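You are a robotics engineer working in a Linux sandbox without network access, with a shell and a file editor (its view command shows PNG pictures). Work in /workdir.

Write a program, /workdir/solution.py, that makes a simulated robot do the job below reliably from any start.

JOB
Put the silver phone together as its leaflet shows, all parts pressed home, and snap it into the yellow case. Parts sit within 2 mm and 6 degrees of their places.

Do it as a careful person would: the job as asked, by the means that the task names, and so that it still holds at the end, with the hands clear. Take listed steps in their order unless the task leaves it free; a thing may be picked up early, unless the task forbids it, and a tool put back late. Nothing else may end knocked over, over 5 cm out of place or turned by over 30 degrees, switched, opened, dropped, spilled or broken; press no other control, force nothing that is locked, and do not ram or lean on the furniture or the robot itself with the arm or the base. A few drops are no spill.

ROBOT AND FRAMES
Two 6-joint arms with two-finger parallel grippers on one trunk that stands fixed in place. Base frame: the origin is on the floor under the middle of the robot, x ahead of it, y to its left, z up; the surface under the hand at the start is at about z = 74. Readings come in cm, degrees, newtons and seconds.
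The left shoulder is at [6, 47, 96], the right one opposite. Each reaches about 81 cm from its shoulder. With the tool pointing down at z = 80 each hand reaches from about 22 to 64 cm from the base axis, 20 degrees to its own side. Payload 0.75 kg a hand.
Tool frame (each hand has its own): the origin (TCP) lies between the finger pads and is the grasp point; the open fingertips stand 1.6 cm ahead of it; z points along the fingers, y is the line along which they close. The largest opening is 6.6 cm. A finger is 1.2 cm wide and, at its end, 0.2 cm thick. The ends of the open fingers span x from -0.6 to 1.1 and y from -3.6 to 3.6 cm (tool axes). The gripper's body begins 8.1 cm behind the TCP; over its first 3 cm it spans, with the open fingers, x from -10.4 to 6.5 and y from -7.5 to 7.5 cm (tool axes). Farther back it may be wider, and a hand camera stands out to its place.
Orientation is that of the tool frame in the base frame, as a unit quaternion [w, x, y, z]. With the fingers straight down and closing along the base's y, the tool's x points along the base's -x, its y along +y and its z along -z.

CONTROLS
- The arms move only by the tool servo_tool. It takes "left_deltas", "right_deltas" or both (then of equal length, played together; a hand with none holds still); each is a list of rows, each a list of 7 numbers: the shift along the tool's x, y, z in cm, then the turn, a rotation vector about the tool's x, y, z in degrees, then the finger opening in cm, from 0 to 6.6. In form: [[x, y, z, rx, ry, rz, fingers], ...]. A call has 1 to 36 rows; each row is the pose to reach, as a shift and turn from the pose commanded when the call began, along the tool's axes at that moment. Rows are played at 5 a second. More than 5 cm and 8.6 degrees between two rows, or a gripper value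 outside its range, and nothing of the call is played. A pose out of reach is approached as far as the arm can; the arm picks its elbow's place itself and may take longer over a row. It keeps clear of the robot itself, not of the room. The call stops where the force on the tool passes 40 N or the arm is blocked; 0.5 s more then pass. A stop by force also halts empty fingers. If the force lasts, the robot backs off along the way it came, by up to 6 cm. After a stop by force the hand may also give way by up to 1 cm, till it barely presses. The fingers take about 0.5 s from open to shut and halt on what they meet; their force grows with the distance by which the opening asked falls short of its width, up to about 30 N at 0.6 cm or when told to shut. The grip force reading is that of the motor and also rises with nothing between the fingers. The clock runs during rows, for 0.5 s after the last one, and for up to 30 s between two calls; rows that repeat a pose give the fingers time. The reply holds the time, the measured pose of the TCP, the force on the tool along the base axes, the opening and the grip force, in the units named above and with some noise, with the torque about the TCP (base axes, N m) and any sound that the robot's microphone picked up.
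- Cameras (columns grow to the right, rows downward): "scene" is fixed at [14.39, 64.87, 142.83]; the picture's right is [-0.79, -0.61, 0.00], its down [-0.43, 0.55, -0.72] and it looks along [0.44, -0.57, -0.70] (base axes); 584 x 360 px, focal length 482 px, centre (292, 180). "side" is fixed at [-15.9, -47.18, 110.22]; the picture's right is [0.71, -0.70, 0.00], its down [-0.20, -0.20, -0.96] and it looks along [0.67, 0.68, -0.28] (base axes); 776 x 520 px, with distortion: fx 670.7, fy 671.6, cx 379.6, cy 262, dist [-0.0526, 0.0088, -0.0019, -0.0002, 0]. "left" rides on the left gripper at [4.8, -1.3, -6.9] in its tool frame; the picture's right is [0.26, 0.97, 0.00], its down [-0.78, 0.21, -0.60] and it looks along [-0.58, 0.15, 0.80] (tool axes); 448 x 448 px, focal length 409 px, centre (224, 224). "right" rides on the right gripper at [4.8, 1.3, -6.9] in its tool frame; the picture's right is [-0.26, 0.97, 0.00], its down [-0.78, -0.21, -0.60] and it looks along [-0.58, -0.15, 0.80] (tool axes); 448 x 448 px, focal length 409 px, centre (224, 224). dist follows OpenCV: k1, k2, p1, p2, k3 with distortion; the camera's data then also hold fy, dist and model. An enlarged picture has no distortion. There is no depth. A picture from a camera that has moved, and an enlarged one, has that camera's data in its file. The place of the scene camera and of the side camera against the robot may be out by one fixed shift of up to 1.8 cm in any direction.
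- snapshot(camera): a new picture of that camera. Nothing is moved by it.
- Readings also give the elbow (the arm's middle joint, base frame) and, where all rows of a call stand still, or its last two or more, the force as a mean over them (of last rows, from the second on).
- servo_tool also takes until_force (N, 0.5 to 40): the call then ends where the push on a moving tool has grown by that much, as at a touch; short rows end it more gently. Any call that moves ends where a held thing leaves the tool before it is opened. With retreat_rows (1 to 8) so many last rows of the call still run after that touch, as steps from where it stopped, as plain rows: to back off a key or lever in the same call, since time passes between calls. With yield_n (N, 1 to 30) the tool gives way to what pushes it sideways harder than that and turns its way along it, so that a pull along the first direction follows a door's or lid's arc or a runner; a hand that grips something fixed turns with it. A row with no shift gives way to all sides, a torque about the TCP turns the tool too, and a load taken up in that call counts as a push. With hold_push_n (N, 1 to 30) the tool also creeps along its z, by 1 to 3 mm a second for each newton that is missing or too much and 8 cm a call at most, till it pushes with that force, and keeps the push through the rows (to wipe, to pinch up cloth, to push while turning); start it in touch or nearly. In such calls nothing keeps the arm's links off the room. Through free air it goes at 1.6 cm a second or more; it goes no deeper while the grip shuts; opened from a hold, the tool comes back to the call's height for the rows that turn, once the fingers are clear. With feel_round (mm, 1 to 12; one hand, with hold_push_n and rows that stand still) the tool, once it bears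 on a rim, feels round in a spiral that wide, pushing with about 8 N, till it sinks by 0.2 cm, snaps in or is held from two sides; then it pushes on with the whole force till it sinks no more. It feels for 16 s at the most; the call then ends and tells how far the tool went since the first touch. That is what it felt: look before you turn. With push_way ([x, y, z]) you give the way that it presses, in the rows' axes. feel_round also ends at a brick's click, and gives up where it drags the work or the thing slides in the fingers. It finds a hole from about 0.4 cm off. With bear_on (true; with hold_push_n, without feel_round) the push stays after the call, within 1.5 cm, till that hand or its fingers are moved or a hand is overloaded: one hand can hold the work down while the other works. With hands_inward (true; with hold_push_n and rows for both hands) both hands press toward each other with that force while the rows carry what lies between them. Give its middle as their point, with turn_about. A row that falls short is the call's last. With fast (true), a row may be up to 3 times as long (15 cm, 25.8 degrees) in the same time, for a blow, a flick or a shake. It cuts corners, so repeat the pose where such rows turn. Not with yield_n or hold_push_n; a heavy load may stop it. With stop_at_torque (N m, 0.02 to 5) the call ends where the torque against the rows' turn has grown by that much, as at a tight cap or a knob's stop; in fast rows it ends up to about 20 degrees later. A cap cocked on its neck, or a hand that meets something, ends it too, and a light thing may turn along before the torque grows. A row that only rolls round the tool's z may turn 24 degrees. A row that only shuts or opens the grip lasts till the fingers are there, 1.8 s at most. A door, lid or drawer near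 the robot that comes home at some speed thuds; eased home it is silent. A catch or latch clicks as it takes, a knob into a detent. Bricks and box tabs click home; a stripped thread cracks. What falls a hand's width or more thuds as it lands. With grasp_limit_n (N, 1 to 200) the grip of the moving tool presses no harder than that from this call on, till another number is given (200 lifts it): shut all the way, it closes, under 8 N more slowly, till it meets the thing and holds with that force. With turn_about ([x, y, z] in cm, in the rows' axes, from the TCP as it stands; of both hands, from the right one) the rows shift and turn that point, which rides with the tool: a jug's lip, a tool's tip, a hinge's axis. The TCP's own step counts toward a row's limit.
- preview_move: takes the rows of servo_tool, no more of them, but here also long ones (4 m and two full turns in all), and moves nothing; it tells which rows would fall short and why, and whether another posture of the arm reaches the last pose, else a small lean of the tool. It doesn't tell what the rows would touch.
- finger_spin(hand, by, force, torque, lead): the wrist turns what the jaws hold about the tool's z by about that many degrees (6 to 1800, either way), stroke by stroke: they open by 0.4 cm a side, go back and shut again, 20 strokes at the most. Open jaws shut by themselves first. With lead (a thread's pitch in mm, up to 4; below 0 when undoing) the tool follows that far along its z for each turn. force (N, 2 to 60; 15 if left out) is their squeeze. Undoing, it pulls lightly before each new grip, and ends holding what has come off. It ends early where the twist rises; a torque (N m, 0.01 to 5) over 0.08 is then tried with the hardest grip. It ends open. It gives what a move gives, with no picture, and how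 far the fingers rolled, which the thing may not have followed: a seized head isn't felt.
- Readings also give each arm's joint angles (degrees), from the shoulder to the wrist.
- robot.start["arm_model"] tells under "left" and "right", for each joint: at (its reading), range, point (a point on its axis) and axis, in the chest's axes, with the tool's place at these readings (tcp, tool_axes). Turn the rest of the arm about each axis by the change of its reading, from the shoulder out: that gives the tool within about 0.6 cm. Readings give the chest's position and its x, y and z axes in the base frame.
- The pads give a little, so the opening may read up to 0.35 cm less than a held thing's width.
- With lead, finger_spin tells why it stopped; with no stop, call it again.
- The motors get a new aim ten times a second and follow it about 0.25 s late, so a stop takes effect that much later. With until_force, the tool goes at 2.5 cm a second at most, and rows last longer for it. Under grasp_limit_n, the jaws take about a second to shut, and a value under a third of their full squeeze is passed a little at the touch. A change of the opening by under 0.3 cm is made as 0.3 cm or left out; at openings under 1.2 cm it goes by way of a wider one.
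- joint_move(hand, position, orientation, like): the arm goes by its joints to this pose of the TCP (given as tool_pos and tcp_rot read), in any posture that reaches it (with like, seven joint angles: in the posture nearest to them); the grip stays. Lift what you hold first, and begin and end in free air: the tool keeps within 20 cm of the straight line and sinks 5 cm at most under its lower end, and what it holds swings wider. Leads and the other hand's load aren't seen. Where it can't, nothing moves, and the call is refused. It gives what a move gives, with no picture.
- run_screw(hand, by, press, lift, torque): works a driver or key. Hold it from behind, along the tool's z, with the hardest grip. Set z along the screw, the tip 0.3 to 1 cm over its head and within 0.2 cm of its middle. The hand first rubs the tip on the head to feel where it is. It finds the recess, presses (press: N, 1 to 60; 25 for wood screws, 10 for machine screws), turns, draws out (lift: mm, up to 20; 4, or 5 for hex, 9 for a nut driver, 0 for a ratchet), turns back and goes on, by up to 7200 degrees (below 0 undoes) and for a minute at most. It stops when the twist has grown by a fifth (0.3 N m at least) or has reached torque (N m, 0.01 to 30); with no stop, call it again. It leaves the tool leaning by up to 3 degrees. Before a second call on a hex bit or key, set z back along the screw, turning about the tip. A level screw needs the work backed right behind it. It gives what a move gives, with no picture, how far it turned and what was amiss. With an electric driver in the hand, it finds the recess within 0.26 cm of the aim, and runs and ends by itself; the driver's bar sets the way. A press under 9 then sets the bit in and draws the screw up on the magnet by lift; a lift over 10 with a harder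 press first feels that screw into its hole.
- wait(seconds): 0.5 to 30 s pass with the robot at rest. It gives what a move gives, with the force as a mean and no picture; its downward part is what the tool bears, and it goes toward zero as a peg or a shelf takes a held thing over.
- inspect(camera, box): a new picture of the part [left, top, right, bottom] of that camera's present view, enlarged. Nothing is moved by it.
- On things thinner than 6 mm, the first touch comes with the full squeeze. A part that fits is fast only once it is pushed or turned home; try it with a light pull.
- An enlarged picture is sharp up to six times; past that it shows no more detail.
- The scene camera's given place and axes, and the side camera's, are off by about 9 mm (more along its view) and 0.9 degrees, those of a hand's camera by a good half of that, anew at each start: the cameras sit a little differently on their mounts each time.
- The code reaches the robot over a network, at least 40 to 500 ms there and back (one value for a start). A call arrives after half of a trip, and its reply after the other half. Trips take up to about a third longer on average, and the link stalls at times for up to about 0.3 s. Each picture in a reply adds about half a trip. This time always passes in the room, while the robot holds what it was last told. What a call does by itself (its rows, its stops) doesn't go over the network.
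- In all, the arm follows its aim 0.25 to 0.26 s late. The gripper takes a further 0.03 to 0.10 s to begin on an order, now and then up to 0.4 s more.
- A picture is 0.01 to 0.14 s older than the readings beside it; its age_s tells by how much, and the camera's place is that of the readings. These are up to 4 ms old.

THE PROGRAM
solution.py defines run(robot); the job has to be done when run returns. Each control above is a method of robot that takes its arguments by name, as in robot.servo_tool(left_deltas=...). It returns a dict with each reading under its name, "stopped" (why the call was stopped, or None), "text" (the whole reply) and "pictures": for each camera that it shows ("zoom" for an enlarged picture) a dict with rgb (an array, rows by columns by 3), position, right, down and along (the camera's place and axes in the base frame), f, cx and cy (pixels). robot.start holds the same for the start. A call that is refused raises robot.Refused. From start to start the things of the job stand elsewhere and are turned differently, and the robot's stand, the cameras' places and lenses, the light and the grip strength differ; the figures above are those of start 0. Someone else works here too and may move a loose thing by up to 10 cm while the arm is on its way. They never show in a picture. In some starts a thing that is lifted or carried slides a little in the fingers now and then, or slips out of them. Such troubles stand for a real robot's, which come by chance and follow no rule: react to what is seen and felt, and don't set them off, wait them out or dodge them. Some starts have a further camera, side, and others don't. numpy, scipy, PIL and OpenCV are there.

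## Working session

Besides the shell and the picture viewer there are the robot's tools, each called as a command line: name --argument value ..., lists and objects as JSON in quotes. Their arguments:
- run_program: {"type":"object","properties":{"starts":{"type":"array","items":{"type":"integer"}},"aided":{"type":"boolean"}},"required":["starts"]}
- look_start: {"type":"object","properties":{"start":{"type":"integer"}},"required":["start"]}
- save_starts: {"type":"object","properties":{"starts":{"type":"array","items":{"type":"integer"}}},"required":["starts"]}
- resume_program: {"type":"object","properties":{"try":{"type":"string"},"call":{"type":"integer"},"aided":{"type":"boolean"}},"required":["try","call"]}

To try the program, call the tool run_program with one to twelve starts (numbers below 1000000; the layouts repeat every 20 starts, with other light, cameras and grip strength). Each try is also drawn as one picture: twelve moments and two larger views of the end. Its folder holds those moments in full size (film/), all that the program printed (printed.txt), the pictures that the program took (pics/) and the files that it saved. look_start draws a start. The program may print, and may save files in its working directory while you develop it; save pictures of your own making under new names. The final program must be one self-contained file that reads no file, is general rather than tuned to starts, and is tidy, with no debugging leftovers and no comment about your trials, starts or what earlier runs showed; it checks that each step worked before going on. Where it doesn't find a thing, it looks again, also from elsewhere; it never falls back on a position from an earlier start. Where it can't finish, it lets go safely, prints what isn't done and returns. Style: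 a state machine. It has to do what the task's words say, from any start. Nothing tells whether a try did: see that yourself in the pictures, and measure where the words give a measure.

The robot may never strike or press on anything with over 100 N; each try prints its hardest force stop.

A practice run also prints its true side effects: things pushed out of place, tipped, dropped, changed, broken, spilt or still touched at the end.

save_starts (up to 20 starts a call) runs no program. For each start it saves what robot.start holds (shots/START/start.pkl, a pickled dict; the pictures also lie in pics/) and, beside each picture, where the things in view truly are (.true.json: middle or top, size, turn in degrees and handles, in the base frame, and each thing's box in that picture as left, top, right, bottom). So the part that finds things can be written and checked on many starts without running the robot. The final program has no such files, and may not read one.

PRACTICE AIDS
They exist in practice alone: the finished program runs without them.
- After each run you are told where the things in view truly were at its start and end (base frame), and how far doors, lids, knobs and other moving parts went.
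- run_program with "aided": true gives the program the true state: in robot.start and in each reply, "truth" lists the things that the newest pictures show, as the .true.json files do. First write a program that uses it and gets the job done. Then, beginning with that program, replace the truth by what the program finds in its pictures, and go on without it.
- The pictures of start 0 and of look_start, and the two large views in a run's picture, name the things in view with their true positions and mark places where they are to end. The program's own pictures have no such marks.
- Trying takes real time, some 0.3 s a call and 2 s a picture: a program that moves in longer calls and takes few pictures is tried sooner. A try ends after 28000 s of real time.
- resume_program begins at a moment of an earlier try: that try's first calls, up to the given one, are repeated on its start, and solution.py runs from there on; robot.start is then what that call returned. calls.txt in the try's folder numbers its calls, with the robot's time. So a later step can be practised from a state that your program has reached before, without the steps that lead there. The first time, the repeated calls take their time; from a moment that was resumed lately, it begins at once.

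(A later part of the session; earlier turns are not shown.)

```bash
cd /workdir && wc -l src/*.py
```

```text
   70 src/a_geom.py
  263 src/b_vision.py
   61 src/c_fingers.py
  173 src/d_things.py
  240 src/e_arm.py
   61 src/f_map.py
   44 src/g_find.py
  287 src/h_bench.py
  163 src/i_plan.py
  265 src/j_job.py
 1627 total
```

```bash
cd /workdir && cat src/j_job.py
```

```text
# ---------------------------------------------------------------- the job, as a state machine

SETBACKS = 10       # that are borne in one step
PRESSINGS = 3       # before a thing that won't go home is taken out again
PUSHES = (13, 20, 26)       # newtons with which a part is pressed, one after the other until it snaps in


class Job:
    """Each state is a method that does its share of the work and gives the next state."""

    def __init__(self, robot):
        self.robot, self.bench = robot, Bench(robot)
        self.planner = Planner(self.bench)
        self.steps = [*self.bench.parts, self.bench.frame]      # the things that have yet to go into their seats
        self.plan, self.origin = None, None
        self.arm = self.bench.arms[0]
        self.setbacks, self.seat_brought, self.pressings, self.flush = 0, False, 0, False
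        self.seat, self.off = None, None        # the present step's seat as last seen, and how the thing lies in it

    def run(self, state=None):
        state = state or self.survey
        while state:
            try:
                state = state()
            except (Trouble, self.robot.Refused) as trouble:
                print("Setback:", trouble)
                self.setbacks += 1
                state = self.back_off if self.setbacks < SETBACKS else self.give_up if state != self.give_up else None

    def survey(self):
        self.bench.survey()
        return self.choose

    def choose(self):
        """Decides what is moved next: the thing whose turn it is, or one that is in its way or out of reach."""
        if not self.steps:
            return self.finish
        bench, planner, thing = self.bench, self.planner, self.steps[0]
        for item in (thing.base, thing):
            if item.lost:
                bench.seek(item)
        if self.can_be_pressed(thing):
            return self.check
        in_the_way = bench.lying_on(thing.base, thing) + bench.lying_on(thing)
        if in_the_way:
            self.plan = planner.set_aside(in_the_way[0])
        else:
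            self.plan = (thing is bench.parts[0] and not self.seat_brought and planner.bring_seat(self.steps, False)
                         or planner.transfer(thing, 12, reach=STEADY + 1)
                         or not self.seat_brought and planner.bring_seat(self.steps, True)
                         or planner.transfer(thing, 35, reach=STEADY + 1)
                         or planner.transfer(thing, 35) or planner.bring_thing(thing))
        if self.plan is None:
            thing.lost = thing.base.lost = True
            raise Trouble("there is no way to move the " + thing.name)
        self.arm = self.plan.arm
        return self.size_up if self.plan.site is None and thing.wide else self.grasp

    def size_up(self):
        """Measures a seat that the thing will hide from the camera, with the hand as it will be held there."""
        thing, planned = self.plan.thing, self.plan.goal
        self.bench.hover(self.arm, planned @ self.plan.grasp.hand, 3, OPEN)
        self.seat = self.bench.measure(self.arm, thing.base, 2) @ thing.seat
        return self.grasp if norm(between(planned, self.seat)[:2]) < 1 else self.choose

    def grasp(self):
        bench, arm, thing, grasp = self.bench, self.arm, self.plan.thing, self.plan.grasp
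        planned, play = thing.T, (grasp.opening - grasp.width) / 2
        bench.hover(arm, planned @ grasp.hand, 3, max(grasp.opening, 4.5))
        T = bench.measure(arm, thing, 2)
        if norm(between(planned, T) * (1, 1, 2, 0.15, 0.15, 0.1)) > 1.2:
            self.setbacks += 0.5
            return self.choose
        over = lambda height: T @ pose((0, 0, height)) @ grasp.hand
        arm.glide(over(thing.size[2] + 0.7), grasp.opening, 1.2)
        T = bench.measure(arm, thing, 0.6, height=0.12 if thing.level else 0.25)
        arm.ease(over(thing.size[2] + 0.7), play / 2, 0.6, turn=2)
        arm.glide(over(0.05), stride=0.5)
        for _ in range(3):
            arm.ease(over(0), 0.12, 0.05, turn=2, tries=12)
            T = bench.follow(arm, thing, T)
            miss = carry(inv(T), arm.hand[:3, 3]) - grasp.hand[:3, 3]
            if norm(miss[:2]) < 0.2 and -0.1 < miss[2] < 0.065:
                break
        else:
            self.planner.shunned.append(over(0))
            raise Trouble("the fingers can't get beside the " + thing.name)
        self.origin = T
        arm.load, arm.held = thing, pose((0, between(over(0), arm.hand)[1], 0)) @ inv(arm.hand) @ T
        arm.jaws(grasp.width + 0.4)
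        arm.jaws(0, grasp_limit_n=thing.squeeze)
        if not self.holding():
            self.planner.shunned.append(over(0))
            raise Trouble("the fingers missed the " + thing.name)
        arm.glide(over(1.5), stride=0.8)
        bench.rise(arm)
        self.look_at_load(0.25)
        return self.lower

    def holding(self):
        return self.arm.load is not None and -0.45 < self.arm.opening - self.plan.grasp.width < 0.45 and self.arm.opening > 0.05

    def look_at_load(self, half, picture=None):
        """Measures how the thing sits between the fingers, for it may have slid."""
        arm, thing = self.arm, self.arm.load
        if not self.holding():
            raise Trouble("the " + thing.name + " has slipped out")
        picture = picture or arm.look(carry(arm.hand @ arm.held, thing.corners(0.5)))
        spread = (half, half, half / 2, 3, 3, 3)
        found = refine(picture, thing.shape, inv(arm.mount) @ arm.held, spread, half)
        if found.score < 0.8:
            plane = camera_of(picture) @ inv(arm.mount) @ arm.held
            found = max([found, *hunt(picture, thing, plane, 1.2, 4, (-0.3, 0, 0.2), (0.3, 0.3, 0.3, 9, 9, 3))], key=lambda f: f.merit)
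        if found.score < 0.55:
            raise Trouble("the " + thing.name + " can't be made out between the fingers")
        arm.held = arm.mount @ found.T

    def lower(self):
        """Brings the thing just over its seat or site, and lets it go there."""
        bench, arm, plan, thing = self.bench, self.arm, self.plan, self.plan.thing
        seating = plan.site is None
        if seating and thing.base.lost:
            bench.seek(thing.base)
        goal = plan.goal
        over = lambda height: raised(goal, height) @ inv(arm.held)
        if seating:
            goal = self.seat = self.peek_at_seat(over(0))
        bench.hover(arm, over(0))
        self.look_at_load(0.15)
        height = self.planner.release_height(thing, over(0), plan.grasp.width, thing.drop if seating else 0.0) + 0.06
        arm.glide(over(height + 1.0), stride=1.2)
        arm.glide(over(height + 0.1), stride=0.5)
        across, turn = (0.055, np.clip(2.5 / thing.size.max(), 0.25, 1.2)) if seating else (0.5, 5)
        for _ in range(4):
            if seating:
                picture = arm.look(carry(goal, thing.corners(1.5)))
                self.look_at_load(0.1, picture)
                if not thing.wide:
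                    goal = bench.follow(arm, thing.base, goal @ inv(thing.seat), picture) @ thing.seat
            if arm.ease(over(height), across, 0.08, arm.held[:3, 3], turn) < (0.13 if seating else 1):
                break
            if arm.hand[2, 3] > over(height + 0.15)[2, 3]:
                raise Trouble("something is in the way of the " + thing.name)
        else:
            raise Trouble("the " + thing.name + " won't come to rest over its seat")
        self.let_go(goal, not seating)
        self.pressings = 0
        if seating:
            return self.check
        bench.rise(arm)
        arm.jaws(OPEN)
        self.seat_brought = thing is self.steps[0].base
        bench.measure(arm, thing, 1.5)
        return self.choose

    def peek_at_seat(self, hand):
        """Looks past the load at its seat. Under a wide one, the earlier and fuller view counts if the seat hasn't moved."""
        bench, arm, thing = self.bench, self.arm, self.plan.thing
        bench.travel(arm, bench.vantage(arm, bench.above(hand), thing.base))
        seat = bench.measure(arm, thing.base, 2, arm.look(), height=0.14) @ thing.seat
        return self.seat if thing.wide and norm(between(self.seat, seat) * (1, 1, 0, 0, 0, 0.15)) < 0.3 else seat

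    def let_go(self, T, level=False):
        arm, thing = self.arm, self.arm.load
        arm.jaws(max(arm.opening + LET_GO, 1.2))
        arm.load = None
        self.bench.map.place(thing, T, FLAT if level else ADRIFT)
        thing.level = level
        arm.glide(raised(arm.hand, 1.5), stride=0.8)

    def check(self):
        """Looks how the thing lies in its seat."""
        bench, thing = self.bench, self.steps[0]
        self.arm, hand = self.planner.poke(thing.T @ pose((0, 0, thing.size[2])), self.arm)
        bench.hover(self.arm, hand, 2.5, OPEN)
        picture = self.arm.look(carry(thing.T, thing.corners(2)))
        seen = thing.base.outlines_beside(thing)
        self.seat = (bench.measure(self.arm, thing.base, 1, picture, thing) if seen else thing.base.T) @ thing.seat
        thing.T = raised(self.seat, 0.03 if self.pressings else 0.15)
        self.off = between(self.seat, bench.measure(self.arm, thing, 1, picture, height=0.12))
        centred = norm(self.off[:2]) < 0.2 and abs(self.off[5]) < 5
        snapped = any(arm.snapped for arm in bench.arms)
        if self.pressings and (snapped and norm(self.off[:2]) < 0.4 or centred and self.flush and (not thing.snaps or self.pressings == PRESSINGS)):
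            return self.next_step
        if self.can_be_pressed(thing):
            return self.press
        raise Trouble("the " + thing.name + " isn't in its seat")

    def can_be_pressed(self, thing):
        off = between(thing.base.T @ thing.seat, thing.T)
        return self.pressings < PRESSINGS and norm(off[:2]) < 0.8 and off[2] < 0.6 and norm(off[3:5]) < 20 and abs(off[5]) < 12

    def press(self):
        """Presses the thing home. If it lies beside its seat, it is first slid in under a light push."""
        thing, off = self.steps[0], self.off * (1, 1, 0, 0, 0, 1)
        self.pressings += 1
        self.flush = True
        for along in (0, -4, 4) if thing.wide and self.pressings > 1 else (0,):
            spot = pose((along, 0, thing.size[2]))
            arm, hand = self.planner.poke(self.seat @ spot, self.arm)
            at = lambda share: nudge(self.seat, share * off) @ inv(self.seat) @ hand
            astray = along == 0 and (norm(off[:2]) > 0.12 or self.pressings > 1)
            self.bench.hover(arm, at(astray), 2.5, 0)
            arm.glide(raised(at(astray), 1.3), stride=1.2)
            arm.glide(raised(at(astray), 0.45), stride=0.5)
            arm.ease(raised(at(astray), 0.35), 0.1, 0.25, turn=5)
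            self.arm = arm
            if astray:
                beyond = -min(2, 0.15 / (norm(off[:2]) + 1e-3))
                arm.bear_down([(at(share), force) for share, force in [(1, 0), (1, 4), *[(t, 5) for t in np.linspace(1, beyond, 7)], (0, 5)]])
            for force in PUSHES:
                low = arm.bear_down([(hand, share * (force + self.pressings)) for share in np.linspace(0, 1, 6)])
                if arm.snapped:
                    break
            self.flush &= low < hand[2, 3] + 0.11
            arm.glide(raised(hand, 2), stride=1)
            if arm.snapped:
                break
        return self.check

    def next_step(self):
        thing = self.steps.pop(0)
        thing.base.take_in(thing)
        self.bench.loose.remove(thing)
        self.setbacks, self.seat_brought, self.pressings, self.planner.shunned = 0, False, 0, []
        for arm in self.bench.arms:
            arm.snapped = False
        print("Pressed home:", thing.name)
        return self.choose

    def back_off(self):
        """After a setback: gets the hand clear, and goes on with what it still holds or starts the move anew."""
        arm, thing = self.arm, self.arm.load
        if self.bench.area is None:
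            return self.survey
        if thing is not None and self.holding():
            self.bench.rise(arm)
            if self.setbacks % 3 == 0:
                self.plan = replace(self.plan, site=self.origin)
            return self.lower
        if thing is not None:
            thing.T, thing.lost, arm.load = arm.hand @ arm.held, True, None
            arm.jaws(arm.opening + 0.6)
        self.bench.rise(arm)
        return self.choose

    def give_up(self):
        print("Not done:", ", ".join(thing.name for thing in self.steps))
        if self.arm.load is not None:
            self.bench.hover(self.arm, self.origin @ inv(self.arm.held), 3)
            self.arm.glide(raised(self.origin, 0.2) @ inv(self.arm.held), stride=1)
            self.let_go(self.origin)
        return self.finish

    def finish(self):
        for arm in self.bench.arms:
            self.bench.park(arm)
        if not self.steps:
            print("The phone is put together and sits in its case.")


def run(robot):
    Job(robot).run()
```

```bash
cd /workdir && cat src/a_geom.py src/d_things.py src/e_arm.py
```

```text
import copy
import itertools
import math
from dataclasses import dataclass, replace

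import cv2
import numpy as np
from scipy.optimize import least_squares
from scipy.spatial.transform import Rotation


# ---------------------------------------------------------------- rigid motions (cm, degrees)

def pose(position=(0, 0, 0), turn=None):
    T = np.eye(4)
    T[:3, 3] = position
    if turn is not None:
        T[:3, :3] = turn
    return T


def inv(T):
    return pose(-T[:3, :3].T @ T[:3, 3], T[:3, :3].T)


def rot(vector):
    return cv2.Rodrigues(np.radians(np.asarray(vector, float)))[0]


def rotvec(R):
    return Rotation.from_matrix(R[:3, :3]).as_rotvec(degrees=True)


def flat(x, y, z, yaw):
    return pose((x, y, z), rot([0, 0, yaw]))


def yaw_of(T):
    return math.degrees(math.atan2(T[1, 0] - T[0, 1], T[0, 0] + T[1, 1]))


def tilt_of(T):
    return math.degrees(math.acos(np.clip(T[2, 2], -1, 1)))


def wrap(angle):
    return (angle + 180) % 360 - 180


def carry(T, points):
    return np.asarray(points, float) @ T[:3, :3].T + T[:3, 3]


def nudge(T, step):
    """T shifted and turned along its own axes."""
    return T @ pose(step[:3], rot(step[3:]))


def between(A, B):
    """The shift and turn, along A's axes, that lead from A to B."""
    D = inv(A) @ B
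    return np.r_[D[:3, 3], rotvec(D)]


def raised(T, height):
    return pose((0, 0, height)) @ T


def norm(v):
    return float(np.linalg.norm(v))


# ---------------------------------------------------------------- the things of the job
# Each thing's origin is the middle of its underside. Once put together, all have their axes alike.

TABLE = 74.0
BOARD_TOP, RISER_TOP = 0.47, 1.3            # parts lie ready on foam risers, which stand on two boards
FLOOR, RIB, RIM = 0.107, 0.337, 0.626       # heights within the frame
CASE_FLOOR, CASE_WALL = 0.15, 0.86
DOWN = pose(turn=np.diag([-1.0, 1, -1]))    # a hand that points down
OPEN = 6.6

POCKETS = {
    "camera": (-5.151, 1.252, 1.768, 2.271), "earpiece": (-5.150, -1.248, 1.467, 2.170),
    "logic": (-2.901, 0, 2.267, 5.069), "battery": (1.293, 0, 5.762, 5.068), "speaker": (5.191, 1.530, 1.667, 1.708),
    "charger": (5.189, -0.231, 1.664, 1.526), "motor": (5.190, -1.761, 1.664, 1.224),
}


@dataclass
class Grasp:
    hand: np.ndarray        # in the thing's axes
    width: float
    opening: float          # of the jaws on their way down
    lean: float
    cost: float


def grasps(size, turns, depths, shifts=(0,), wall=None, drawback=0):
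    """Ways to take a thing between the fingertips: across its whole width, or by one wall that thick."""
    for turn, depth, shift, lean in itertools.product(turns, depths, shifts, (0, 12, -12, 24, -24, 35, -35)):
        width = size[1 if turn % 180 == 0 else 0]
        for side in (0,) if wall is None else (-1, 1):
            place = (shift, side * (width - (wall or 0)) / 2, depth + 0.3 * abs(math.sin(math.radians(lean))))
            hand = flat(0, 0, 0, turn) @ pose(place, rot([0, lean, 0])) @ DOWN
            cost = drawback + 0.06 * abs(lean) + 0.25 * abs(shift) + 1.5 * depths.index(depth)
            for room, extra in ((1.4, 0), (0.7, 0.4)):
                yield Grasp(hand, wall or width, min(OPEN, (wall or width) + room), lean, cost + extra)


def block(corners, low, high):
    return [[*corners.min(0), low], [*corners.max(0), high]]


def walls(sx, sy, thick, height):
    x, y = sx / 2, sy / 2
    return [[[-x, -y, 0], [x, thick - y, height]], [[-x, y - thick, 0], [x, y, height]],
            [[-x, -y, 0], [thick - x, y, height]], [[x - thick, -y, 0], [x, y, height]]]


class Thing:
    """How a thing looks (outlines, blocks), what room it takes (solids), how it is held and where it belongs."""

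    def __init__(self, key, name, size, outlines, spacing, blocks=(), solids=None, turns=360):
        self.key, self.name, self.size, self.turns = key, name, np.array(size), turns
        self.outlines, self.blocks, self.spacing = outlines, list(blocks), spacing
        self.shape = Shape(outlines, spacing, blocks)
        self.solids = solids or [block(box(0, 0, *size[:2]), 0, size[2])]
        self.grasps, self.squeeze, self.snaps = [], 10, True
        self.base, self.seat, self.drop = None, None, 0.0
        self.T, self.lost, self.level = None, True, False

    def belongs(self, base, place, drop):
        """Its seat in another thing, and the least height over that seat from which it is let go."""
        self.base, self.seat, self.drop = base, pose(place), drop

    @property
    def wide(self):
        return self.size.max() > 10

    def corners(self, grow=0.0):
        x, y, h = self.size[0] / 2 + grow, self.size[1] / 2 + grow, self.size[2]
        return np.array([(a, b, c) for c in (0, h) for a, b in [(x, y), (-x, y), (-x, -y), (x, -y)]])

    def footprint(self, grow=0.0, T=None):
        return carry(self.T if T is None else T, self.corners(grow)[:4])[:, :2].astype(np.float32)

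    def outlines_beside(self, part):
        """Those that still show with this part in its seat."""
        return [o for o in self.outlines if part.key not in (o.tag, "screen")]

    def take_in(self, part):
        """From now on the part is a piece of this thing."""
        x, y, z = part.seat[:3, 3]
        added = part.outlines if part.size.max() > 5.5 else part.outlines[1:]
        self.outlines = self.outlines_beside(part) + [
            replace(o, corners=o.corners + (x, y), z=o.z + z, foot=o.foot and o.foot + z) for o in added]
        self.shape = Shape(self.outlines, self.spacing, self.blocks)
        self.solids = self.solids + list(np.array(part.solids) + (x, y, z))
        self.size[2] = max(self.size[2], z + part.size[2])
        self.grasps = [grasp for grasp in self.grasps if grasp.width > 1]       # now too heavy to be held by one wall


def make_board():
    return Thing("board", "parts board", (17, 17, BOARD_TOP), [Outline(box(0, 0, 17, 17, 0.4), BOARD_TOP, "light")], 0.4, turns=90)


def make_riser(size):
    """The foam under a part of this size."""
    sx, sy, height = size[0] - 0.5, size[1] - 0.5, RISER_TOP - BOARD_TOP
    return Thing("riser", "riser", (sx, sy, height), [Outline(box(0, 0, sx, sy), height, "red", 0)], 0.2, turns=180)


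def make_case():
    outlines = [Outline(box(0, 0, 13.293, 6.375, 1.12), 0.823, "yellow", 0.243),
                Outline(box(-5.157, 1.247, 1.71, 1.71), 0.17, "blue", 0.128, True, "frame")]
    solids = walls(13.3, 6.38, 0.21, CASE_WALL) + [block(box(0, 0, 13.3, 6.38), 0, CASE_FLOOR)]
    case = Thing("case", "yellow case", (13.3, 6.38, CASE_WALL), outlines, 0.2, walls(13.1, 6.2, 0.12, 0.8), solids)
    case.grasps = [*grasps(case.size, (0, 180), (0.4,), (0, -2, 2, -4, 4), 0.2), *grasps(case.size, (90, 270), (0.4,), wall=0.2)]
    case.squeeze = 20
    return case


def make_frame(case):
    outlines = [Outline(box(*place), RIB, "light", FLOOR, True, key) for key, place in POCKETS.items()]
    outlines += [Outline(box(-2.901, 0, 1.206, 3.008), FLOOR, "warm", tag="logic"),
                 Outline(disc(-5.150, 1.252, 0.606), FLOOR, "dark", tag="camera"),
                 Outline(box(0, 0, 12.46, 5.56, 0.75), RIM, "dark"),
                 Outline(box(0, 0, 12.78, 5.885, 0.9), RIM, "warm", weight=0.5)]
    rim = walls(12.78, 5.885, 0.16, RIM)
    frame = Thing("frame", "phone", (12.78, 5.885, RIM), outlines, 0.15, rim, rim + [block(box(0, 0, 12.78, 5.885), 0, RIB)])
    frame.grasps = [*grasps(frame.size, (0, 180), (0.2,), (0, -1.2, 1.2, -2.4, 2.4)), *grasps(frame.size, (0, 180), (0.38,), (0.6,), 0.16, 6)]
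    frame.squeeze = 22
    frame.belongs(case, (0, 0, CASE_FLOOR), CASE_WALL - CASE_FLOOR + 0.13)
    return frame


def make_parts(frame):
    """The parts, in the leaflet's order."""
    def part(key, name, size, outlines, spacing=0.07, raised=(), turns=360, depths=(0.07,), shifts=(0,)):
        blocks = [block(outlines[k].corners, outlines[0].z, outlines[k].z) for k in raised]
        thing = Thing(key, name, size, outlines, spacing, blocks, turns=turns)
        thing.grasps = list(grasps(size, (0, 180) if size[0] > OPEN else (0, 90, 180, 270), depths, shifts))
        if key in POCKETS:
            thing.belongs(frame, (*POCKETS[key][:2], FLOOR), RIB - FLOOR + 0.05)
        return thing

    thin = (-0.19, -0.13)       # a thin board is held fast only if the fingertips reach well below it
    logic = part("logic", "logic board", (2.2, 5.0, 0.29), [
        Outline(box(0, 0, 2.202, 5.004, 0.1), 0.087, "green", 0.05), Outline(box(0, 1.555, 1.815, 1.512), 0.284, "light"),
        Outline(box(-0.403, -0.095, 0.903, 1.295), 0.29, "dark", 0.087, tag="shield", weight=0.3),
        Outline(box(0.601, -0.097, 0.418, 1.315), 0.287, "warm", tag="shield"),
        Outline(box(0.101, -1.951, 1.324, 0.817), 0.278, "red")], 0.1, (1, 2, 3, 4), depths=thin)
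    shield = part("shield", "shield lid", (1.9, 1.67, 0.11), [
        Outline(box(0, 0, 1.893, 1.668, 0.15), 0.106, "any", 0.05), Outline(box(-0.468, 0, 0.296, 0.9), 0.21, "yellow", 0.106),
        Outline(box(0.348, 0, 0.875, 0.89), 0.375, "any")], raised=(1, 2), depths=thin)
    earpiece = part("earpiece", "earpiece", (1.4, 2.1, 0.37), [
        Outline(box(0, 0, 1.404, 2.105, 0.1), 0.341, "dark", 0.05), Outline(box(0, 0, 0.614, 1.414), 0.376, "light"),
        Outline(box(0, 0, 0.305, 1.106), 0.376, "dark")], turns=180)
    camera = part("camera", "camera module", (1.7, 2.2, 0.42), [
        Outline(box(0, 0, 1.694, 2.192, 0.1), 0.401, "any", 0.05), Outline(box(0.381, 0, 0.865, 0.905), 0.43, "warm"),
        Outline(box(0.6, 0, 0.302, 0.996), 0.431, "dark")])
    charger = part("charger", "charging board", (1.6, 1.46, 0.39), [
        Outline(box(0, 0, 1.605, 1.459, 0.1), 0.096, "blue", 0.05), Outline(box(-0.451, 0, 0.31, 0.92), 0.222, "yellow", 0.096),
        Outline(box(0.351, 0, 0.86, 0.893), 0.396, "warm")], raised=(1, 2), depths=thin)
    charger.solids = [block(box(0, 0, 1.6, 1.46), 0, 0.1), block(box(0.08, 0, 1.4, 0.92), 0, 0.39)]
    motor = part("motor", "vibration motor", (1.6, 1.165, 0.37), [
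        Outline(box(0, 0, 1.603, 1.166, 0.1), 0.355, "warm", 0.05), Outline(box(0, 0, 1.018, 0.617), 0.376, "blue")], turns=180)
    speaker = part("speaker", "loudspeaker", (1.6, 1.64, 0.4), [
        Outline(box(0, 0, 1.601, 1.643, 0.1), 0.378, "dark", 0.05), Outline(disc(0, 0, 0.614), 0.411, "light"),
        Outline(disc(0, 0, 0.319)[::2], 0.411, "dark")], turns=180)
    battery = part("battery", "battery", (5.69, 4.99, 0.41), [
        Outline(box(0, 0, 5.69, 4.99, 0.12), 0.413, "red", 0.056), Outline(box(2.353, 0, 0.812, 4.804), 0.413, "green"),
        Outline(box(2.405, -1.207, 0.379, 1.087), 0.413, "dark")], 0.15, depths=(0.09, 0.17), shifts=(0, -0.8, 0.8, -1.6, 1.6))
    screen = part("screen", "screen", (12.64, 5.744, 0.305), [
        Outline(box(0, 0, 12.64, 5.744, 0.8), 0.305, "any", 0.144),
        Outline(np.array([(-5.829, -1.158), (-5.829, -2.594), (-4.331, -2.594)]), 0.305, "yellow"),
        Outline(box(-6.003, 0, 0.213, 1.34, 0.08), 0.305, "light")], 0.15, depths=(0.0, 0.06), shifts=(0, -1.2, 1.2, -2.4, 2.4))
    shield.belongs(frame, (-2.9, -0.1, 0.39), 0.1)
    screen.belongs(frame, (0, 0, 0.54), 0.3)
    battery.squeeze = screen.squeeze = 16
    earpiece.snaps = motor.snaps = speaker.snaps = False
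    return [logic, shield, earpiece, camera, charger, motor, speaker, battery, screen]


# ---------------------------------------------------------------- an arm

JOINTS = [0, 1, 3, 4, 5, 6]     # waist, shoulder, elbow, forearm roll, wrist pitch and roll among the readings
STIFFNESS = np.array([430, 430, 520, 700, 700, 700])    # N cm for each degree that a joint is short of its aim
SAG = np.array([[0, -0.07, -0.22, 0, -0.03, 0], [0, -0.0284, 0, 0, 0, 0]])          # degrees by which a joint's aim must lead it
FRICTION = np.array([[0.15, 0.42, 0.42, 0.18, 0.29, 0.23], [0, 0.0153, 0, 0, 0, 0]])    # and more to move it; fixed and for each cm of reach
NIMBLE = np.array([0.17, 0.15, 0.15, 0.35, 0.35, 1.5])      # how freely each joint is used for the last millimetres
URGE = np.array([1.0, 0.95, 0.8, 0.9, 0.8, 0.6])            # the share of its friction by which it is then led
SLIGHT = np.array([0.04, 0.07, 0.07, 0.08, 0.11, 0.12])     # and the step under which that share is less
TRUNK_FRONT, TRUNK_TOP = 17.3, 92       # the robot keeps these points of its gripper (tool axes) out of its trunk
GRIPPER = np.array([(x, y * side, z) for side in (1, -1) for x, y, z in
                    [(6.4, 3, -8.9), (2.5, 8, -8.9), (-2.5, 8, -8.9), (-6.2, 3, -8.9), (-10.4, 2, -15)]])


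def off_trunk(tool):
    points = carry(tool, GRIPPER)
    return np.maximum(points[:, 0] - TRUNK_FRONT, points[:, 2] - TRUNK_TOP).min()


class Trouble(Exception):
    """A step can't go on as planned."""


class Arm:
    """One arm. 'hand' is where the fingertips truly are: the readings, mended by what the camera has shown."""

    def __init__(self, robot, side):
        self.robot, self.side = robot, side
        start, model = robot.start, robot.start["arm_model"][side]
        chest = pose(start["chest position"], np.array(start["chest axes"]).T)
        axes = np.array(model["axis"])[JOINTS] @ chest[:3, :3].T
        self.axes = axes / np.linalg.norm(axes, axis=1, keepdims=True)
        self.pivots = carry(chest, np.array(model["point"])[JOINTS])
        self.shoulder = self.pivots[1]
        self.home, self.limits = np.array(model["at"])[JOINTS], np.array(model["range"])[JOINTS]
        self.home_tool = self.tool_of(start)
        self.errors = np.zeros(15)      # of the joints' zeros, of the fingertips' place on the wrist and of the shoulder's place
        self.q = self.home
        self.read(start)
        self.aim, self.aim_known, self.grip, self.parked = self.tool, False, OPEN, False
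        self.berth = flat(26, math.copysign(34, self.shoulder[1]), 100, 0) @ DOWN       # where it waits
        self.snapped = False        # whether a snap was heard while this arm moved
        self.load, self.held = None, None       # the thing between the fingers, and its pose in the hand's axes
        picture = Picture(start["pictures"][side])
        self.given_mount = inv(self.tool) @ picture.given
        self.lens = picture
        self.mount = inv(find_mount(picture, self.opening, inv(TIP) @ self.given_mount).T)

    # Readings and geometry.

    def tool_of(self, reply):
        w, x, y, z = reply[self.side + "_tcp_rot"]
        return pose(reply[self.side + "_tool_pos"], Rotation.from_quat([x, y, z, w]).as_matrix())

    def read(self, reply):
        self.tool, self.clock = self.tool_of(reply), reply["clock"]
        self.q = self.solve(self.tool, np.array(reply[self.side + "_joint angles"])[JOINTS])
        self.opening = reply[self.side + "_grip_width"]
        self.force = np.array(reply[self.side + "_wrist_force"])

    def chain(self, q):
        """The tool's pose at these joint angles, and its change with each of them."""
        T, axes, pivots = np.eye(4), [], []
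        for axis, pivot, angle in zip(self.axes, self.pivots, q - self.home):
            axes.append(T[:3, :3] @ axis)
            pivots.append(carry(T, pivot))
            R = rot(axis * angle)
            T = T @ pose(pivot - R @ pivot, R)
        T = T @ self.home_tool
        return T, np.c_[np.radians(np.cross(axes, T[:3, 3] - pivots)), axes].T

    def solve(self, tool, q):
        for _ in range(25):
            T, J = self.chain(q)
            miss = np.r_[tool[:3, 3] - T[:3, 3], rotvec(tool @ inv(T))]
            if norm(miss) < 1e-4:
                break
            step = np.linalg.solve(J.T @ J + 1e-6 * np.eye(6), J.T @ miss)
            q = q + step * min(1, 20 / np.abs(step).max())
        return q

    def hand_at(self, q, errors=None):
        errors = self.errors if errors is None else errors
        return pose(errors[12:]) @ nudge(self.chain(q + errors[:6])[0] @ TIP, errors[6:12])

    @property
    def hand(self):
        return self.hand_at(self.q)

    def levers(self, point):
        """How far this point, riding on the hand, moves for a degree of each joint."""
        tool, J = self.chain(self.q + self.errors[:6])
        return J[:3] + np.radians(np.cross(J[3:].T, point - self.errors[12:] - tool[:3, 3])).T

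    def stretch(self, hand):
        """How far the wrist is from the shoulder with the fingertips there."""
        return norm(carry(hand, (0, 0, -21.6)) - self.shoulder)

    def bearing(self, point):
        return math.degrees(math.atan2(point[1] - self.shoulder[1], point[0] - self.shoulder[0]))

    def angles_for(self, hand, spare=0.0):
        """The joint readings that put the fingertips there with so many degrees to spare, or None."""
        if self.stretch(hand) > 62:
            return None
        tool = pose(-self.errors[12:]) @ hand @ inv(nudge(TIP, self.errors[6:12]))
        q = np.array([self.home[0], 25, 85, 0, 70, self.home[5]])
        q[0] += wrap(self.bearing(carry(hand, (0, 0, -21.6))) - self.bearing(self.chain(q)[0][:3, 3])) * self.axes[0, 2]
        T, J = self.chain(q)
        q[5] += yaw_of(tool @ inv(T)) * np.sign(J[5, 5])
        q = self.solve(tool, q)
        if norm(between(self.chain(q)[0], tool)) > 0.01:
            return None
        q = wrap(q - self.errors[:6])
        room = np.minimum(q - self.limits[:, 0], self.limits[:, 1] - q).min()
        free = room > 2 + spare / 2 and q[2] > 18 + spare and q[4] > 8 + spare / 2
        return q if free and off_trunk(self.chain(q)[0]) > 0.4 + spare / 15 else None

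    # Moves.

    def play(self, aims, grip=None, **options):
        """Sends the tool through these commanded poses."""
        self.grip = self.grip if grip is None else float(np.clip(grip, 0, OPEN))
        path = [self.aim]
        for aim in aims:
            last, step = path[-1], between(path[-1], aim)
            count = max(1, math.ceil(norm(step[:3]) / 4.7), math.ceil(norm(step[3:]) / 8.2))
            path += [nudge(last, step * k / count) for k in range(1, count + 1)]
        for first in range(1, len(path), 20):
            part = path[first:first + 20]
            rows = [[*map(float, between(self.aim, T)), self.grip] for T in part]
            reply = self.robot.servo_tool(**{self.side + "_deltas": rows}, **options)
            self.read(reply)
            self.aim = part[-1]
            self.snapped |= any(line.startswith("heard") and "snap" in line for line in reply["text"].splitlines())
            if reply["stopped"] or "as far as the arm can" in reply["text"]:
                self.aim, self.aim_known = self.tool, False
                raise Trouble(reply["stopped"] or "the " + self.side + " arm fell short")

    def command(self, q, way=0):
        """The pose to command for these joint angles, with each joint led by that share of its friction."""
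        reach = (1, norm((carry(self.chain(q)[0], (0, 0, -20)) - self.shoulder)[:2]))
        return self.chain(q + reach @ SAG + way * (reach @ FRICTION))[0]

    def reset_aim(self):
        """Goes a little higher by the joints, through free air. The commanded pose is known afterwards."""
        q = self.angles_for(raised(self.hand, 2))
        self.aim = self.command(self.q if q is None else q)
        x, y, z, w = Rotation.from_matrix(self.aim[:3, :3]).as_quat().tolist()
        self.read(self.robot.joint_move(hand=self.side, position=self.aim[:3, 3].tolist(), orientation=[w, x, y, z],
                                        like=self.robot.start[self.side + "_joint angles"]))
        self.aim_known = True

    def glide(self, hand, grip=None, stride=4.0):
        """Takes the fingertips there along a straight line, and leaves the joints at rest."""
        goal = self.angles_for(hand)
        if goal is None:
            raise Trouble("the " + self.side + " arm can't reach that far")
        start, (A, B) = self.q, (self.tool, self.chain(goal)[0])
        count = max(1, math.ceil(norm(B[:3, 3] - A[:3, 3]) / stride), math.ceil(np.abs(goal - start).max() / 7))
        path = [start]
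        for t in np.arange(1, count + 1) / count:
            q = start + t * (goal - start)
            tool = pose(A[:3, 3] + t * (B[:3, 3] - A[:3, 3]), self.chain(q)[0][:3, :3])
            while t < 1 and off_trunk(tool) < 0.6:
                tool[0, 3] += 0.2
            straight = self.solve(tool, q)
            path.append(straight if np.abs(straight - q).max() < 30 and straight[2] > 15 else q)
        ways = np.clip(np.diff(path, axis=0) / 0.1, -1, 1)
        aims = [self.command(q, way) for q, way in zip(path[1:], ways)]
        self.play(aims + [self.command(goal, 0.9 * ways[-1])] * (1 if stride < 2 else 2) + [self.command(goal)], grip)

    def ease(self, hand, across, upward, point=(0, 0, 0), turn=1.0, tries=20):
        """Eases a point of the hand to its place in this pose, to within so many cm and degrees.

        Gives how far it dipped below that place on the way, or infinity if it didn't get there."""
        trim, dip = np.zeros(6), 0.0
        for _ in range(tries):
            here = carry(self.hand, point)
            miss, twist = carry(hand, point) - here, rotvec(hand @ inv(self.hand))
            dip = max(dip, miss[2])
            if norm(miss[:2]) < across and abs(miss[2]) < upward and abs(twist[2]) < turn:
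                return dip
            scale = np.array([0.05, 0.05, 0.05, 0.5, 0.5, 0.3])
            effects = np.r_[self.levers(here), self.chain(self.q)[1][3:]] / scale[:, None]
            step = np.linalg.lstsq(np.r_[effects, np.diag(1 / NIMBLE)], np.r_[np.r_[miss, twist] / scale, np.zeros(6)], rcond=None)[0]
            goal, lead = self.q + step, URGE * np.clip(step / SLIGHT, -1, 1)
            # The arm ignores very small changes of its command, so the shoulder's aim is first moved within its friction.
            wake = np.r_[lead[0], lead[1] - math.copysign(0.35, lead[1]), lead[2:]]
            self.play([self.command(goal + trim, way) for way in (wake, lead, lead, 0)])
            trim = np.clip(trim + 0.6 * (goal - self.q), -1.5, 1.5)
        return math.inf

    def jaws(self, grip, **options):
        self.play([self.aim] * 2, grip, **options)

    def bear_down(self, course):
        """Presses straight down, with the fingertips at each of these poses and with each force in turn, and eases off again.

        Gives the height of the fingertips at the hardest push."""
        aims = []
        for hand, force in course:
            q = self.angles_for(hand)
            lead = np.degrees(self.levers(hand[:3, 3]).T @ (0, 0, -force)) / STIFFNESS
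            aims.append(self.command(q + lead, np.clip((q + lead - self.q) / 0.4, -1, 1)))
        self.play(aims + aims[-1:] * 2)
        low = self.hand[2, 3]
        self.play([self.command(q + share * lead) for share in (0.6, 0.3, 0)])
        return low

    # Pictures.

    def look(self, points=None):
        """A picture of the hand's camera, enlarged round these points (base frame) if any are given."""
        if points is None:
            picture = Picture(self.robot.snapshot(camera=self.side)["pictures"][self.side])
        else:
            size = len(self.lens.rgb)
            pixels = self.lens.project(carry(inv(self.hand @ self.mount), points)).clip(0, size)
            half = int(np.clip(np.ptp(pixels, axis=0).max() / 2 + 12, size / 12 + 1, size / 2))
            u, v = np.clip((pixels.min(0) + pixels.max(0)) / 2, half, size - half).astype(int).tolist()
            reply = self.robot.inspect(camera=self.side, box=[u - half, v - half, u + half, v + half])
            picture = Picture(reply["pictures"]["zoom"])
        return self.adopt(picture)

    def adopt(self, picture):
        picture.arm, picture.q = self, self.solve(picture.given @ inv(self.given_mount), self.q)
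        cover_fingers(picture, self.mount, self.opening)
        return picture

    def viewpoint(self, point, distance, swing=0.0):
        """A pose of the hand from which its camera looks at this point, as nearly from above as the arm allows."""
        for lean in (14, 7, 0, -10, -20, -30):
            hand = flat(0, 0, 0, self.bearing(point) + swing) @ pose(turn=rot([0, lean, 0])) @ DOWN
            hand[:3, 3] = point - carry(hand @ self.mount, (0, 0, distance))
            if self.angles_for(hand, 10) is not None:
                return hand
        return None
```

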